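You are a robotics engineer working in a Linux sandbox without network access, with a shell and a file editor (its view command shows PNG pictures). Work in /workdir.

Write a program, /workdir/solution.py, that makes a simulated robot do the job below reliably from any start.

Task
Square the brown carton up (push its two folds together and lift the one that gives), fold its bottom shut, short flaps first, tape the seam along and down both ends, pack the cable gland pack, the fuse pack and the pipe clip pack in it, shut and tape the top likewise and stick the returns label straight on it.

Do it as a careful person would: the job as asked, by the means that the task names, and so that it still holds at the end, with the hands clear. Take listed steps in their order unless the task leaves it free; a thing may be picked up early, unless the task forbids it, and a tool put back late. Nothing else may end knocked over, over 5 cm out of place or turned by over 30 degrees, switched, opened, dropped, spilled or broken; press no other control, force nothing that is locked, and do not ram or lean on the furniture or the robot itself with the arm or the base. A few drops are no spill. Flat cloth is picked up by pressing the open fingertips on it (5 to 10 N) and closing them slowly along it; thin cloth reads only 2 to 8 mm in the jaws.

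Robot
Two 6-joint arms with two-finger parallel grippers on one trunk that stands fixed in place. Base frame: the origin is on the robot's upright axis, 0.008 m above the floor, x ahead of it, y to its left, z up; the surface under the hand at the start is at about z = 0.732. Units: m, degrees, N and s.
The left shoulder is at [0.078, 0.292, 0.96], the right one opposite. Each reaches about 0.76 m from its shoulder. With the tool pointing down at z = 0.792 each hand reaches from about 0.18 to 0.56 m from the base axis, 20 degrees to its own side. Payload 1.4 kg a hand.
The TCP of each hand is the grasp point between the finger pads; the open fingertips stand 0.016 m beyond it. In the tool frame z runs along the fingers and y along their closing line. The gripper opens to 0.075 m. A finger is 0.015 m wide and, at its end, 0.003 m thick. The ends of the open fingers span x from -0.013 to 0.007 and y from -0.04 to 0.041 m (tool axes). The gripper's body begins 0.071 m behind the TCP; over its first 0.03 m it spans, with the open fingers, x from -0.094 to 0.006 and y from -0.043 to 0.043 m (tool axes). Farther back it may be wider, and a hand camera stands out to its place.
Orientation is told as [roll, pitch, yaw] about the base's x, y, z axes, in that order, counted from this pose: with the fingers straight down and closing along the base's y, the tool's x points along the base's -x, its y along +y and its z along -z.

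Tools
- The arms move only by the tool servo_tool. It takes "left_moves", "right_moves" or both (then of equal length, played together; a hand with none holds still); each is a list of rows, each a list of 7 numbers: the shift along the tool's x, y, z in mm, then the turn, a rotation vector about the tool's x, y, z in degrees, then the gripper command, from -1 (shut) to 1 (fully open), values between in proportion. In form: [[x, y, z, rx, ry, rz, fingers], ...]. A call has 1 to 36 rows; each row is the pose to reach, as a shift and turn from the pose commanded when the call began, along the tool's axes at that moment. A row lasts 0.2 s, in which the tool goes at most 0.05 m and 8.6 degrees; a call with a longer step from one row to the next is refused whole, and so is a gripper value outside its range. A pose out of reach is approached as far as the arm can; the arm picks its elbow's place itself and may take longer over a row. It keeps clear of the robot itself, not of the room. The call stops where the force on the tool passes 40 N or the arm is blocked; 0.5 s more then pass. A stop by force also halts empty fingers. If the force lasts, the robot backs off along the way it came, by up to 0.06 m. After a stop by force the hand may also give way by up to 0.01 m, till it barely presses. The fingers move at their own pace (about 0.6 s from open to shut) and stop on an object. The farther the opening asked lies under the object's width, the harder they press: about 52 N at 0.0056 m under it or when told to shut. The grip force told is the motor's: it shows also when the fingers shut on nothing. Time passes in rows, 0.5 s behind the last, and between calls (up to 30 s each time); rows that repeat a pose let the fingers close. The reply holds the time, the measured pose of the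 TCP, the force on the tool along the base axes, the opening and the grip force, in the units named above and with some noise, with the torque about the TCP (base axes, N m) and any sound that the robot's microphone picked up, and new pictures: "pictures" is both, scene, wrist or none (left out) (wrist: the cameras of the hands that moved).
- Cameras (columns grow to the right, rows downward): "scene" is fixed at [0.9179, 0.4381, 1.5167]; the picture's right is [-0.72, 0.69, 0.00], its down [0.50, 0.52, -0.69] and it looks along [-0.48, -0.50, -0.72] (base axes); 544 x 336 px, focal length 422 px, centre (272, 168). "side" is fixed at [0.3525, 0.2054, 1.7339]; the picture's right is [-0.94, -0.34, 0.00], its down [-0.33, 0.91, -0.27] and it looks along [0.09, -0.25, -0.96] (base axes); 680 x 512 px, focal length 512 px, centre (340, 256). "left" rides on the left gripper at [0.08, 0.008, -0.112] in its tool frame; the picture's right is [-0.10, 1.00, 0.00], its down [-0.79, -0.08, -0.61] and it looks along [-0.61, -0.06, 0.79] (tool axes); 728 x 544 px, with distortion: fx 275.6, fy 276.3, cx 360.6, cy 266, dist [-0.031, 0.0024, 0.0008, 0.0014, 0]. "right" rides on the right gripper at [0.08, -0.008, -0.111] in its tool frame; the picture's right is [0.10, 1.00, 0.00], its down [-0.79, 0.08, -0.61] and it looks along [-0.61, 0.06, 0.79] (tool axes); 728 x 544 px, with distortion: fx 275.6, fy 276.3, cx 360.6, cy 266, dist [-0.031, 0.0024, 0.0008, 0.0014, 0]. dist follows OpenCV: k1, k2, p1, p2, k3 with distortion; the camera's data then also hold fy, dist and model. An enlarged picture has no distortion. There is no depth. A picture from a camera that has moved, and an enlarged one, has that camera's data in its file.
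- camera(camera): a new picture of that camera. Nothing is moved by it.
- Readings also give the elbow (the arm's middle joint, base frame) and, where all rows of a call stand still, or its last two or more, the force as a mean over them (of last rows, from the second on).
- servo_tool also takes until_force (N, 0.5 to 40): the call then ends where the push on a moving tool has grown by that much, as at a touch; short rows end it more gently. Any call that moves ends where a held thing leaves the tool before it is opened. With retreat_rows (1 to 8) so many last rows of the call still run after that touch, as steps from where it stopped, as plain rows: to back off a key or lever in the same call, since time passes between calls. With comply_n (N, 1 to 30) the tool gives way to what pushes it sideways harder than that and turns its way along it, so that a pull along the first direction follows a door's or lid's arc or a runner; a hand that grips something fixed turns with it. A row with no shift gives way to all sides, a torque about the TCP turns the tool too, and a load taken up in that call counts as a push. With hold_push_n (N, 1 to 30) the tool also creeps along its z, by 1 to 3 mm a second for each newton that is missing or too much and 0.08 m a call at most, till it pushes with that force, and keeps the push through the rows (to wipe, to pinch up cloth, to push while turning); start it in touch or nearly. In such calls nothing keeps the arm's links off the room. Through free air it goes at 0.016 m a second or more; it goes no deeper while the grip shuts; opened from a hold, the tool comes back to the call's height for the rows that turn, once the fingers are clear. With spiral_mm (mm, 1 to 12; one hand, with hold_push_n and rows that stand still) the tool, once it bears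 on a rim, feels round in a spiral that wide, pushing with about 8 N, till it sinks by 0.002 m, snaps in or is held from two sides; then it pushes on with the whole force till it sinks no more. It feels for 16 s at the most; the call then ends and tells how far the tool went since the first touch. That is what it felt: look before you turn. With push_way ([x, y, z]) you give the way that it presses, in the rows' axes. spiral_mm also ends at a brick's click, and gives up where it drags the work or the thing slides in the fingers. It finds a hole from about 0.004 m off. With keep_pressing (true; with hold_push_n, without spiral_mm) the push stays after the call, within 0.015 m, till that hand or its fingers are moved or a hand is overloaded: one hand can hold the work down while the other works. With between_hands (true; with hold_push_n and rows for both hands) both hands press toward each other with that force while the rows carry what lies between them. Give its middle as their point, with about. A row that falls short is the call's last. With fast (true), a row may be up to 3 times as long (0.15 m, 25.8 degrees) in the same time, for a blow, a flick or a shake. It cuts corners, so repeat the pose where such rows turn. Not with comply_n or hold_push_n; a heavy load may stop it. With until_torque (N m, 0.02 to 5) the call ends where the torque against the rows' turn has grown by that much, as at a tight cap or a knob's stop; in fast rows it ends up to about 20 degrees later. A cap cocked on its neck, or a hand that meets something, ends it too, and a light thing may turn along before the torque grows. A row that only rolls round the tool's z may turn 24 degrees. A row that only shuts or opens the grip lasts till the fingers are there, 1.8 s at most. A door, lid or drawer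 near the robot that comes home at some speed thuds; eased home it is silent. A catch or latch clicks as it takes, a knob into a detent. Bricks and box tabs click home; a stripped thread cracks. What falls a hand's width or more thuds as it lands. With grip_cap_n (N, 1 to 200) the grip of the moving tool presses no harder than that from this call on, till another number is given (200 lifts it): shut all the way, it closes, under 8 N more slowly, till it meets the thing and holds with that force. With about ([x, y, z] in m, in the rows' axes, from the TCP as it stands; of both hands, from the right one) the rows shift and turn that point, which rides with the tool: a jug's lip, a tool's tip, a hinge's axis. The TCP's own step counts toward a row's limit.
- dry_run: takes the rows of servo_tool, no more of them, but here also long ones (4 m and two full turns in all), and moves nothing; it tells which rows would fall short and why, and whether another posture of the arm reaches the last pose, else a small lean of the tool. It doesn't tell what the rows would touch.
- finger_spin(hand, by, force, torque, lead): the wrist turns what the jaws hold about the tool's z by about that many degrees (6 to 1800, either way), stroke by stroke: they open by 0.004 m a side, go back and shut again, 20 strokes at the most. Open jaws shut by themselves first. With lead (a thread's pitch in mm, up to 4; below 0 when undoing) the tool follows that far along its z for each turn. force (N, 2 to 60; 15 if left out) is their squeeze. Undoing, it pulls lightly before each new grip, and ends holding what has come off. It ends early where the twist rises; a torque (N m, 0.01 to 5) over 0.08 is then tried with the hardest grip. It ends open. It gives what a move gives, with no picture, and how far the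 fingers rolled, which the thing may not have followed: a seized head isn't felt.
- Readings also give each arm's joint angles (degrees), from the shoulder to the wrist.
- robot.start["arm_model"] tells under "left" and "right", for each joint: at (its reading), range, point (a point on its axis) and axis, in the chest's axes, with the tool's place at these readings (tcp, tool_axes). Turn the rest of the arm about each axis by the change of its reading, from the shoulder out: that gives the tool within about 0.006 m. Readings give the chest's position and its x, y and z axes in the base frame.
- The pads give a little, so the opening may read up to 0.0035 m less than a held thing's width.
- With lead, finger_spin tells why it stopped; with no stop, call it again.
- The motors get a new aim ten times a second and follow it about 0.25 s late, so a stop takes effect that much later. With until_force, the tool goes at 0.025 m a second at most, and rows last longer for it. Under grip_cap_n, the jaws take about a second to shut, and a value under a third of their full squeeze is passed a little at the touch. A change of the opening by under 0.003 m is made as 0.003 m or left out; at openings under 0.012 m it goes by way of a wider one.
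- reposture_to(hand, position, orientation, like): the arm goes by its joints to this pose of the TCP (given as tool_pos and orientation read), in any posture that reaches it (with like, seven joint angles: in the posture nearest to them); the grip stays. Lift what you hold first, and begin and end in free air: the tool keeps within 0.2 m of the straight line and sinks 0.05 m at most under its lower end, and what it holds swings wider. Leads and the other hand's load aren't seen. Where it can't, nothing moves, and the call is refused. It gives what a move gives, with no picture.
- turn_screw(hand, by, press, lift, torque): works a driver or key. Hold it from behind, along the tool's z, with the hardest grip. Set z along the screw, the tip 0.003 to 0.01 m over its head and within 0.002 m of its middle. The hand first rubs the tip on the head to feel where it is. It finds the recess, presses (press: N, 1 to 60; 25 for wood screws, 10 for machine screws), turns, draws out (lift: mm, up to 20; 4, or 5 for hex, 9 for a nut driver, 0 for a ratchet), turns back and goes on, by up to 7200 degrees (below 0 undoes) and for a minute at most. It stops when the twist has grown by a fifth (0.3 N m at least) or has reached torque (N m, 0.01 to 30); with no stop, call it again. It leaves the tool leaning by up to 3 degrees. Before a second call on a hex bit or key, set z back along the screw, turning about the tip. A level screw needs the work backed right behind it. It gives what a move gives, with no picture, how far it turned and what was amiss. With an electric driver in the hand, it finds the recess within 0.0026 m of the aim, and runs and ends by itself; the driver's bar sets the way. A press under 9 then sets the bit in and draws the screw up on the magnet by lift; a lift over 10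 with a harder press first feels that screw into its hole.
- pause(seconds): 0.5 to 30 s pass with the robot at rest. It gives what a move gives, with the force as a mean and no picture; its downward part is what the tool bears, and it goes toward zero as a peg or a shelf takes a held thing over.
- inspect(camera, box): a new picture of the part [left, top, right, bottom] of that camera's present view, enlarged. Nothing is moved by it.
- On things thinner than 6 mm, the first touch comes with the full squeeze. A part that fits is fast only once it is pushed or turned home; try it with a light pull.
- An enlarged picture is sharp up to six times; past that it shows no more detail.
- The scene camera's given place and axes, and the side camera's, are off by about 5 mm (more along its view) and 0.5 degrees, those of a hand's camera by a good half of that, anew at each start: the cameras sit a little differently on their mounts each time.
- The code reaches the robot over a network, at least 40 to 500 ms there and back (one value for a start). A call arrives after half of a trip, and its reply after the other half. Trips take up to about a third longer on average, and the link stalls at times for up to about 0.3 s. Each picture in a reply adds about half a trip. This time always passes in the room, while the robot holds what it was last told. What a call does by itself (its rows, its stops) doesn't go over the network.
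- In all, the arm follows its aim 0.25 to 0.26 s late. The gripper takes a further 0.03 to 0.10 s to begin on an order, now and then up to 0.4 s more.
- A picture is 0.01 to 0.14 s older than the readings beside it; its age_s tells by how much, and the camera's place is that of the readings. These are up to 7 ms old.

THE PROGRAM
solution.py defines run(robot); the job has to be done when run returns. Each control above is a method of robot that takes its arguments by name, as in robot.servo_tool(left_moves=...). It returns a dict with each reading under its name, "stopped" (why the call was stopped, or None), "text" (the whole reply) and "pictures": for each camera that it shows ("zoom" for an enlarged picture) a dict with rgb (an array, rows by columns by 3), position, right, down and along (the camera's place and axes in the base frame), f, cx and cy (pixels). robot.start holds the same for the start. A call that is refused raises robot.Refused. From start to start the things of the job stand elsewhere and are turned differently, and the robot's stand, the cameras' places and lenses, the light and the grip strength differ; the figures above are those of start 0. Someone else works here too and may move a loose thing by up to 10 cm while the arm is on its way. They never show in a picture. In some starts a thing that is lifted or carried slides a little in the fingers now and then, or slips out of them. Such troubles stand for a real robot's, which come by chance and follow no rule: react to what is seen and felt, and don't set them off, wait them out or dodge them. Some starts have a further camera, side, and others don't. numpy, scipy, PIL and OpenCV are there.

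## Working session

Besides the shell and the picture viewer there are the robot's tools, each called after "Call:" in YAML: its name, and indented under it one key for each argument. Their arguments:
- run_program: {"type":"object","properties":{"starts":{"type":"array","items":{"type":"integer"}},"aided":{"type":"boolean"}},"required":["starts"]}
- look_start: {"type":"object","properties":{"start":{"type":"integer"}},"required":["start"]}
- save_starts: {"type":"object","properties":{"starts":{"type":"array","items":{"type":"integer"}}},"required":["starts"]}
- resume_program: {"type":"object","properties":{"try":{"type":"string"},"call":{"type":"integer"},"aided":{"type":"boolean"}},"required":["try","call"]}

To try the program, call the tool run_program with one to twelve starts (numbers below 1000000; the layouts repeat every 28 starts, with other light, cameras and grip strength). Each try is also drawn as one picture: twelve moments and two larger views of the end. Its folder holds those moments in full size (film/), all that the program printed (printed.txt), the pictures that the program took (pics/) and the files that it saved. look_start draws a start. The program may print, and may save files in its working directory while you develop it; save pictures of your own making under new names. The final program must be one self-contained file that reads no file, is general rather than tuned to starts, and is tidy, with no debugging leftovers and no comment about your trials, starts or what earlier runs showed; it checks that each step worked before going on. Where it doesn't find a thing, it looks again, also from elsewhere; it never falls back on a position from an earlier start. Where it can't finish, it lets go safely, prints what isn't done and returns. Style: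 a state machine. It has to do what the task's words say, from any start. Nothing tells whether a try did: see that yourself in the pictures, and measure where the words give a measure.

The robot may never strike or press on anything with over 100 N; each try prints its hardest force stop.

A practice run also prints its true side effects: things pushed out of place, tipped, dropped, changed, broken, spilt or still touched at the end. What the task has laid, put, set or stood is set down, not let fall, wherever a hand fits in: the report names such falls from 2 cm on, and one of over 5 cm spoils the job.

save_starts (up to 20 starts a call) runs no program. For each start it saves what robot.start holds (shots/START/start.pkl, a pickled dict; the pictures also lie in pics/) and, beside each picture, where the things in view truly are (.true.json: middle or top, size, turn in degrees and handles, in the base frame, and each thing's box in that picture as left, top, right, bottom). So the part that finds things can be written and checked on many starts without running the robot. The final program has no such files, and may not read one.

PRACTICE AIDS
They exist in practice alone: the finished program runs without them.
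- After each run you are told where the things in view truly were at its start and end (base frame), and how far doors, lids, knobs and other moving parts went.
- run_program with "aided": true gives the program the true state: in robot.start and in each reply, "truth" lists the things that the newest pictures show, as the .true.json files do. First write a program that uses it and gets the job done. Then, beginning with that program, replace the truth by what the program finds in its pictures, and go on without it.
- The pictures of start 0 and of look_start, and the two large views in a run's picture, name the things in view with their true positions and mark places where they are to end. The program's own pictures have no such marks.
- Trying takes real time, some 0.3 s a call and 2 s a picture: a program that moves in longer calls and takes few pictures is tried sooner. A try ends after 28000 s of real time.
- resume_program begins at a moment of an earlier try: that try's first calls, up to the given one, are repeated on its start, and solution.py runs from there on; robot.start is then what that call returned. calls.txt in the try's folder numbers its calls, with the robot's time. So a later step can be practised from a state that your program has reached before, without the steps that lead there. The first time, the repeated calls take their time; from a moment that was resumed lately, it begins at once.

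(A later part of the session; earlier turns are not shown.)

Call:
resume_program:
  try: "104_start72"
  call: 217
  aided: true

```text
start 72: the program ran to its end; ended at 394 s after 102 calls; force stops 0; side effects: pk carton back is still touched; pk carton back bottom is still touched; pk carton left bottom is still touched; picture: runs/105_start72/film.png
truly, at the start (base frame, m): brown carton middle [0.505, -0.146, 0.751], turned -111.0 degrees; cable gland pack middle [0.361, 0.223, 0.769], turned -94.0 degrees; brown carton inside top [0.463, -0.13, 0.828], turned -111.0 degrees; fuse pack middle [0.491, 0.052, 0.759], turned -177.0 degrees; pipe clip pack middle [0.499, 0.215, 0.768], turned 175.0 degrees; returns label middle [0.615, 0.075, 0.824], turned -99.0 degrees; brown carton back bottom flap middle [0.368, -0.254, 0.76], turned to 0.0 degrees (shut 90.0, open 0.0); brown carton front bottom flap middle [0.422, -0.114, 0.751], turned to 0.0 degrees (shut 90.0, open 0.0); brown carton left bottom flap middle [0.438, -0.083, 0.757], turned to 0.0 degrees (shut 90.0, open 0.0); brown carton back wall middle [0.451, -0.286, 0.76], turned to 178.0 degrees (shut 90.0, open 0.0); brown carton left wall middle [0.517, -0.113, 0.757], turned to 2.0 degrees (shut 90.0, open 0.0); brown carton back top flap middle [0.534, -0.318, 0.76], turned to 0.0 degrees (shut 90.0, open 0.0); brown carton front top flap middle [0.588, -0.178, 0.751], turned to 0.0 degrees (shut 90.0, open 0.0); brown carton left top flap middle [0.597, -0.144, 0.757], turned to 0.0 degrees (shut 90.0, open 0.0)
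truly, at the end (base frame, m): brown carton middle [0.371, 0.143, 0.966], turned 1.0 degrees; cable gland pack middle [0.361, 0.223, 0.769], turned -94.0 degrees; brown carton inside top [0.382, 0.227, 0.994], turned 1.0 degrees; fuse pack middle [0.599, 0.377, 0.759], turned 166.0 degrees; pipe clip pack middle [0.499, 0.215, 0.768], turned 175.0 degrees; returns label middle [0.615, 0.075, 0.824], turned -99.0 degrees; brown carton left bottom flap middle [0.317, 0.226, 1.028], turned to 85.8 degrees (shut 90.0, open 0.0); brown carton back bottom flap middle [0.394, 0.303, 1.021], turned to 11.9 degrees (shut 90.0, open 0.0); brown carton left wall middle [0.263, 0.217, 0.999], turned to 89.2 degrees (shut 90.0, open 0.0); brown carton back wall middle [0.358, 0.295, 0.941], turned to 90.8 degrees (shut 90.0, open 0.0); brown carton left top flap middle [0.23, 0.201, 0.922], turned to 1.4 degrees (shut 90.0, open 0.0); brown carton front bottom flap middle [0.407, 0.159, 1.046], turned to -1.3 degrees (shut 90.0, open 0.0); brown carton back top flap middle [0.323, 0.279, 0.861], turned to -0.3 degrees (shut 90.0, open 0.0); brown carton right bottom flap middle [0.454, 0.231, 0.971], turned to 80.2 degrees (shut 90.0, open 0.0); brown carton right wall middle [0.467, 0.222, 0.907], turned to 89.2 degrees (shut 90.0, open 0.0); brown carton front top flap middle [0.336, 0.127, 0.886], turned to -0.8 degrees (shut 90.0, open 0.0)
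truly, parts that move: brown carton back bottom flap turns from 90 (shut) to 0 (open) degrees: 0 at the start, -7.7 to 61.5 on the way, 11.9 at the end; brown carton front bottom flap turns from 90 (shut) to 0 (open) degrees: 0 at the start, -1.7 to 0.1 on the way, -1.3 at the end; brown carton left bottom flap turns from 90 (shut) to 0 (open) degrees: 0 at the start, 0 to 115.6 on the way, 85.8 at the end; brown carton back wall turns from 90 (shut) to 0 (open) degrees: 178 at the start, 45 to 178 on the way, 90.8 at the end; brown carton left wall turns from 90 (shut) to 0 (open) degrees: 2 at the start, 2 to 135 on the way, 89.2 at the end; brown carton back top flap turns from 90 (shut) to 0 (open) degrees: 0 at the start, -1.3 to 1.4 on the way, -0.3 at the end; brown carton front top flap turns from 90 (shut) to 0 (open) degrees: 0 at the start, -0.8 to 1.8 on the way, -0.8 at the end; brown carton left top flap turns from 90 (shut) to 0 (open) degrees: 0 at the start, 0 to 1.4 on the way, 1.4 at the end
```

```bash
cd /workdir && ./lg $(./last) 217 400 eF | cut -c1-3800
```

```text
~ 227 carton 0.9041095890410958 4 share 0.90 414,-87,875 y-44.7 c87 68,-1,68,-0 w87 lb69 rb70 @420,-86,876 y-46 t90 | 228 fold_long_flap l0,2,-4 F1,-1,-1 r0,1,-2 F1,0,-0 | 229 l-2,1,-4 F3,-2,-4 r-5,1,-6 F1,0,-4 lb96 rb98 | 230 l3,5,-3 F-8,4,1 r-5,0,-6 F1,0,-4 bb11 lb98 | 231 l2,4,-1 F-5,2,-1 r-4,0,-6 F1,0,-4 bb48 lb90 rb97 @420,-92,876 y-45 | 232 grip l0,3,-4 F-3,1,-1 w88 bb58 @420,-90,876 y-44 | 233 fold_long_flap l-3,-4,2 F-3,3,-2 r-1,0,-2 F-1,0,1 w87 bb61 ft2 lb91 rb90 @416,-102,886 y-47 t88 | ~ 237 carton 0.0 3 share 0.47 414,-87,875 y-44.7 c87 88,62,88,-0 @415,-102,886 | 239 shut_flap r3,3,1 F0,0,1 | 240 settle r2,1,1 F-1,-1,1 bb62 | 241 shut_flap l-3,-5,3 F-3,3,1 r7,5,5 F-1,-2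,-5 w88 bb55 lb90 rb89 @408,-107,884 y-49 t90 | 242 l-2,-6,-5 F-6,5,2 w89 bb53 rb88 @358,-78,880 y-50 t87 | 243 r5,5,2 F-1,-1,-5 w90 bb54 rb87 @355,-78,879 t88 | 244 r10,10,4 F-1,-1,-8 @352,-81,878 y-51 t89 | !STOP 246 stopped in row 4 (left hand): the held thing left the tool; the commanded pose is now the measured one | 247 r-2,-3,1 F0,0,0 bb51 @364,-73,885 y-49 t84 | = 247 fold_long_flap 208s wall 90 bbf=51 lbf=90 rbf=87 @364,-73,885 y-49 t84 | ~ 251 carton 0.0 4 share 0.41 414,-87,875 y-44.7 c87 88,52,88,-0 | ~ 256 carton 0.0 4 share 0.24 414,-87,875 y-44.7 c87 88,52,88,-0 w89 bb37 lb108 rb86 @288,-50,916 y-59 t64 | ~ 261 carton 0.0 4 share 0.21 414,-87,875 y-44.7 c87 88,52,88,-0 ft2 | !SETBACK 261 the carton is not as it should be ['fold_long_flap:1971', 'centre:1929', 'locate:1695'] | fold_long_flap: the carton is not as it should be | 262 come_away l-1,-1,1 F2,-1,-0 r2,0,2 F0,0,1 | 263 retrace l-1,-1,1 F2,-1,-0 r2,0,2 F0,0,1 | = 265 fold_long_flap 235s wall 89 bbf=18 lbf=88 rbf=83 @369,215,960 y1 t104 | ~ 269 carton 0.0 4 share 0.05 414,-87,875 y-44.7 c87 88,52,88,-0 bb18 lb88 rb83 @369,216,960 y1 t104 | ~ 274 carton 0.0 4 share 0.13 414,-87,875 y-44.7 c87 88,52,88,-0 bb17 @323,-5,1047 y-40 t132 | ~ 279 carton 0.0 4 share 0.11 414,-87,875 y-44.7 c87 88,52,88,-0 bb16 @322,-5,1047 | !SETBACK 279 the carton is not as it should be ['fold_long_flap:1971', 'centre:1929', 'locate:1695'] | fold_long_flap: the carton is not as it should be | 280 come_away l2,6,-5 F0,-2,0 r-1,1,1 F1,0,-1 lb87 @322,-5,1046 t131 | 281 retrace l2,6,-5 F0,-2,0 r-1,1,1 F1,0,-1 | = 283 fold_long_flap 260s wall 89 bbf=15 lbf=87 rbf=82 @364,218,959 y2 t102 | ~ 287 carton 0.0 4 share 0.06 414,-87,875 y-44.7 c87 88,52,88,-0 bb15 rb82 @363,219,958 y2 t102 | ~ 292 carton 0.0 4 share 0.09 414,-87,875 y-44.7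 c87 88,52,88,-0 @321,-3,1042 y-40 t130 | ~ 297 carton 0.0 4 share 0.05 414,-87,875 y-44.7 c87 88,52,88,-0 bb14 | !SETBACK 297 the carton is not as it should be ['fold_long_flap:1971', 'centre:1929', 'locate:1695'] | fold_long_flap: the carton is not as it should be | 298 come_away l0,7,-6 F0,-3,0 r-1,1,2 F1,1,-1 | 299 retrace l0,7,-6 F0,-3,0 r-1,1,2 F1,1,-1 t129 | = 301 fold_long_flap 285s wall 89 bbf=14 lbf=86 rbf=81 @367,216,954 y1 t101 | ~ 305 carton 0.0 4 share 0.05 414,-87,875 y-44.7 c87 88,52,88,-0 lb86 rb81 @367,216,954 y1 t101 | ~ 310 carton 0.0 4 share 0.09 414,-87,875 y-44.7 c87 88,52,88,-0 bb13 @318,-8,1043 y-40 t128 | ~ 315 carton 0.0 4 share 0.08 414,-87,875 y-44.7 c87 88,52,88,-0 @318,-8,1042 | !SETBACK 315 the carton is not as it should be ['fold_long_flap:1971', 'centre:1929', 'locate:1695'] | fold_long_flap: the carton is not as it should be | 316 come_away l-1,3,-3 F0,0,4 r0,0,4 F1,1,-3 bb12 | 317 retrace l-1,3,-3 F0,0,4 r0,0,4 F1,1,-3 | Not done: fold the bottom, tape the bottom, pack the cable gland pack, pack the fuse pack, pack the pipe clip pack, fold the top, tape the top, put the tape gun | = end 319 309s wall 89 bbf=12 lbf=86 rbf=80 @364,219,954 y1 t99
```

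```bash
cd /workdir && wc -l core.py plan.py see.py room.py step?.py job?.py dev.py
```

```text
   474 core.py
   148 plan.py
   256 see.py
   239 room.py
   190 step1.py
    92 step2.py
    77 step3.py
    39 step4.py
    32 step5.py
   255 job0.py
   135 job1.py
    74 job2.py
   122 job3.py
    67 job4.py
    74 job5.py
    81 job9.py
   106 dev.py
  2461 total
```

```bash
cd /workdir && cat step2.py job2.py
```

```text
# ---------------------------------------------------------------- folding the flaps

def short_gap(angle):
    return np.interp(angle, [60, 100], [0.05, 0])


def short_poses(B, side, R, angles):
    """A tool pushes a short flap in with the pad of its outer finger."""
    poses = at([app(flap_frame(B, side, a), [0.003, 0, 0.057]) + 0.008 * B[:3, 1] for a in angles], R)
    outer = np.sign(R[..., 1] @ flap_frame(B, side)[:3, 0])[..., None] * R[..., 1]
    poses[..., :3, 3] -= outer[..., None, :] * short_gap(angles)[:, None] / 2
    return poses


def plan_shorts(arms, B, around):
    options, angles = [], (0, 60, 90, 115)
    obstacles = [around + carton_blocks(B, (None, 0, None, 0))] * (len(angles) + 1)
    for arm, side in zip(arms, (2, 0)):
        out = flap_frame(B, side)[:3, 0]
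        R, off = leaning(-Z - 0.5 * out, 55)
        keep = (np.abs(R[:, :, 1] @ out) > 0.65) & (R[:, :, 2] @ out < 0.2)
        poses = short_poses(B, side, R[keep], angles)
        options.append(Options(arm, np.concatenate([backed(poses[:, :1], 0.04), poses], 1), obstacles, short_gap((0, *angles)),
                               (2 * off + 3 * (R[:, :, 0] @ out) ** 2)[keep]))
    return together(*options)


Stride = namedtuple('Stride', 'angle gap inward up')
STRIDES = [Stride(15, 0.065, 0.022, 0.10), Stride(15, 0.065, 0.022, 0.03), Stride(15, 0.065, 0.02, 0),
           Stride(35, 0.035, 0.011, 0), Stride(60, 0.01, 0.007, 0.002)]


def astride(carton, side, pitch, most):
    """The jaws lie on both sides of a long flap's left end, the inner fingertip on the short flap, and roll inward
    as they close. Pinching the flap, they turn on about its hinge as far as the wrist goes, and draw off."""
    B, lean, poses = carton.B, max(0, carton.upper[side] - 5), []
    for angle, gap, inward, up in STRIDES:
        H = flap_frame(B, side, max(angle, lean))
        R = aim(cos(pitch) * B[:3, 0] - sin(pitch) * H[:3, 2], x=-H[:3, 2] - B[:3, 0])
        inner = app(B, [-0.078, (2 - side) * (0.075 - inward - up * sin(lean)), 0.048 + up * cos(lean)])
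        poses.append(at(inner + gap / 2 * H[:3, 0], R, TIP + 0.007 * X)[0])
    poses.append(turned(poses[-1], inner, H[:3, 1], 60 - most))
    return poses + [shifted(backed(poses[-1]), 0.006 * Z)]


def plan_long_flap(arms, carton, side, around):
    """The left hand folds a long flap. Unless the other one does so, a right fingertip keeps the right short flap down."""
    def scene(short, long=0):
        return around + carton_blocks(carton.B, carton.with_flaps({0: short, 2: short, side: max(long, carton.upper[side])}))

    ways = np.array([(pitch, most) for pitch in (18, 22, 26) for most in (62, 66, 70)])
    fold = Options(arms[0], [astride(carton, side, *way) for way in ways], [around] * 7,
                   [stride.gap for stride in STRIDES] + [0.014] * 2, ways @ [0.07, -0.15] + 10)
    if carton.upper[4 - side] > 40:
        return fold.best(), None
    R, off = leaning(-Z, 65)
    points = app(carton.B, [(0.065, 0.02 * (side - 2), 0.049 + up) for up in (0.1, 0.04, 0, 0, 0, 0.1, 0.1)])
    return together(fold, Options(arms[1], at(points, R), [scene(70), scene(70), scene(92), scene(92, 30)] + [scene(92, 55)] * 3, 0, 2 * off))


def plan_cover(arm, B, around, other):
    ways = [(pitch, yaw) for pitch in range(50, 63, 2) for yaw in (-10, 0, 10)]
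    poses = []
    for pitch, yaw in ways:
        R = rot(Z, yaw) @ aim(cos(pitch) * B[:3, 0] - sin(pitch) * Z, x=-B[:3, 0] - Z)
        poses.append([shifted(covering(B, R, 45).T, 0.05 * Z), covering(B, R, 90).T])
    return Options(arm, poses, [around + carton_blocks(B, SHUT)] * 2, 0.044,
                   np.array([(yaw / 30) ** 2 + ((pitch - 62) / 10) ** 2 for pitch, yaw in ways])).best(other)


def covering(B, R, angle, force=0.0):
    """Two fingertips, one on each long flap."""
    _, y, z = app(flap_frame(pose(), 1, angle), [0.002, 0, 0.055])
    return Way(at(app(B, [-0.085, 0, z]), R, TIP + 0.007 * X)[0], -force * Z, min(OPEN, 2 * y / abs(R[:, 1] @ B[:3, 1])))


def plan_free(arm, carton, side, around, other):
    """A fingertip presses the left short flap down, since its edge has caught the long flap."""
    R, off = leaning(-Z, 50)
    return Options(arm, at(app(carton.B, [(-0.048, 0.025 * (side - 2), z) for z in (0.15, 0.047)]), R),
                   [around + carton_blocks(carton.B, carton.with_flaps({0: 88, 2: None, side: 30}))] * 2, 0, off).best(other.balls(other.q)[None])


def plan_push(arm, carton, side, around, other):
    """A fingertip comes down on a long flap that the other hand holds folded, and shuts it."""
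    B, stages = carton.B, ((60, 0.03), (60, 0.006), (66, 0.002), (78, 0.002), (90, 0.002), (52, 0.005), (52, 0.04))
    R, off = gripping(-flap_frame(B, side, 75)[:3, 0], 50)
    points = [app(flap_frame(B, side, angle), [out, 0, 0.058]) + 0.015 * B[:3, 0] for angle, out in stages]
    scenes = [around + carton_blocks(B, carton.with_flaps({side: angle})) for angle, _ in stages]
    return Options(arm, at(points, R), scenes, 0, 2 * off).best(other.balls(other.q)[None])


class Folding(Squaring):
    """Folding the flaps of whichever end is up."""

    def fold_short_flaps(self):
        """Both hands push them in at once, and past level, since they spring back."""
        body, B = self.body, self.centre((0, 2))
        plans = plan_shorts(body.arms, B, self.room.around())

        def ways(angle, force=0.0):
            return [Way(short_poses(B, side, plan.poses[0, :3, :3], [angle])[0], -force * flap_frame(B, side, angle)[:3, 0],
                        short_gap(angle)) for plan, side in zip(plans, (2, 0))]

        self.bring({arm: Way(plan.poses[0], gap=short_gap(0)) for arm, plan in zip(body.arms, plans)})
        if self.moved():
            return self.fold_short_flaps
        for angle in (-5, -3, 6, 15, 24, 33, 42, 52, 62, 72, 82, 92, 103, 114, 114):
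            body.move(*ways(angle, np.interp(angle, [0, 20, 40, 60, 100], [0, 3.5, 4.5, 4.5, 2.5])), speed=0.08)
            for arm in body.arms:
                if np.linalg.norm(arm.error()) > 0.03:
                    raise Setback('a short flap does not follow')
                arm.correct()
        body.wait(8)
        for angle in (90, 65):
            body.move(*ways(angle), speed=0.08)
        body.move(*(backed(arm.goal, 0.08) for arm in body.arms), speed=0.1)
        self.carton.upper = (68, 0, 68, 0)
        return self.fold_long_flap

    def fold_long_flap(self):
        """The left hand folds a long flap between its jaws, since a push would tip the light carton over."""
        body, (left, right), around = self.body, self.body.arms, self.room.around()
        self.centre((1, 3))
        side = next((side for side in (1, 3) if self.carton.upper[side] < 42), None)
        if side is None:
            self.done.add('fold the ' + self.carton.upper_end())
            return self.take_gun
        fold, hold = plan_long_flap(body.arms, self.carton, side, around)
        if not hold:
            self.rest(right, self.obstacles(), 10)
        self.bring({left: Way(fold.poses[0], gap=STRIDES[0].gap), **({right: Way(hold.poses[0], gap=0)} if hold else {})})
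        if self.moved():
            return self.fold_long_flap
        for k, stride in enumerate(STRIDES[1:], 1):
            down = -Z * (k > 1)
            body.move(Way(fold.poses[k], (3 if hold else 5) * down, stride.gap), hold and Way(hold.poses[k], 3 * down), speed=0.08)
        if body.grip(left, 0, 30) > 0.007:
            raise Setback('a long flap is caught')
        body.move(Way(fold.poses[-2], -5 * Z), hold and hold.poses[0], speed=0.1)
        self.carton.upper = self.carton.with_flaps({0: 88, 2: 88, side: 62})
        self.shut_flap(side, fold.poses[-1])
        return self.fold_long_flap

    def shut_flap(self, side, away):
        """A right fingertip takes the flap over from the left hand and holds it shut for a while. Let go, it springs
        back only part of the way."""
        body, (left, right), around = self.body, self.body.arms, self.room.around()
        body.travel(right, plan_push(right, self.carton, side, around, left).poses[0],
                    around + carton_blocks(self.carton.B, self.carton.upper), 0)
        self.glimpse()
        B, poses = self.carton.B, plan_push(right, self.carton, side, around, left).poses
        body.travel(right, poses[0], around + carton_blocks(B, self.carton.upper), 0)
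        body.go(right, poses[1], speed=0.06)
        body.settle(right, tries=1)
        body.move(Way(left.goal, gap=0.014), Way(poses[2], -4 * flap_frame(B, side, 72)[:3, 0]), speed=0.04, rest=2)
        body.go(left, away, speed=0.06)
        for T, angle, force in zip(poses[3:], (80, 90), (5, 8)):
            body.go(right, Way(T, -force * flap_frame(B, side, angle)[:3, 0]), speed=0.05, rest=1)
        if np.linalg.norm(right.error()) > 0.02:
            raise Setback('a long flap does not shut')
        body.wait(6)
        body.go(right, list(poses[5:]), speed=0.06)
        self.carton.upper = self.carton.with_flaps({side: 52})
```

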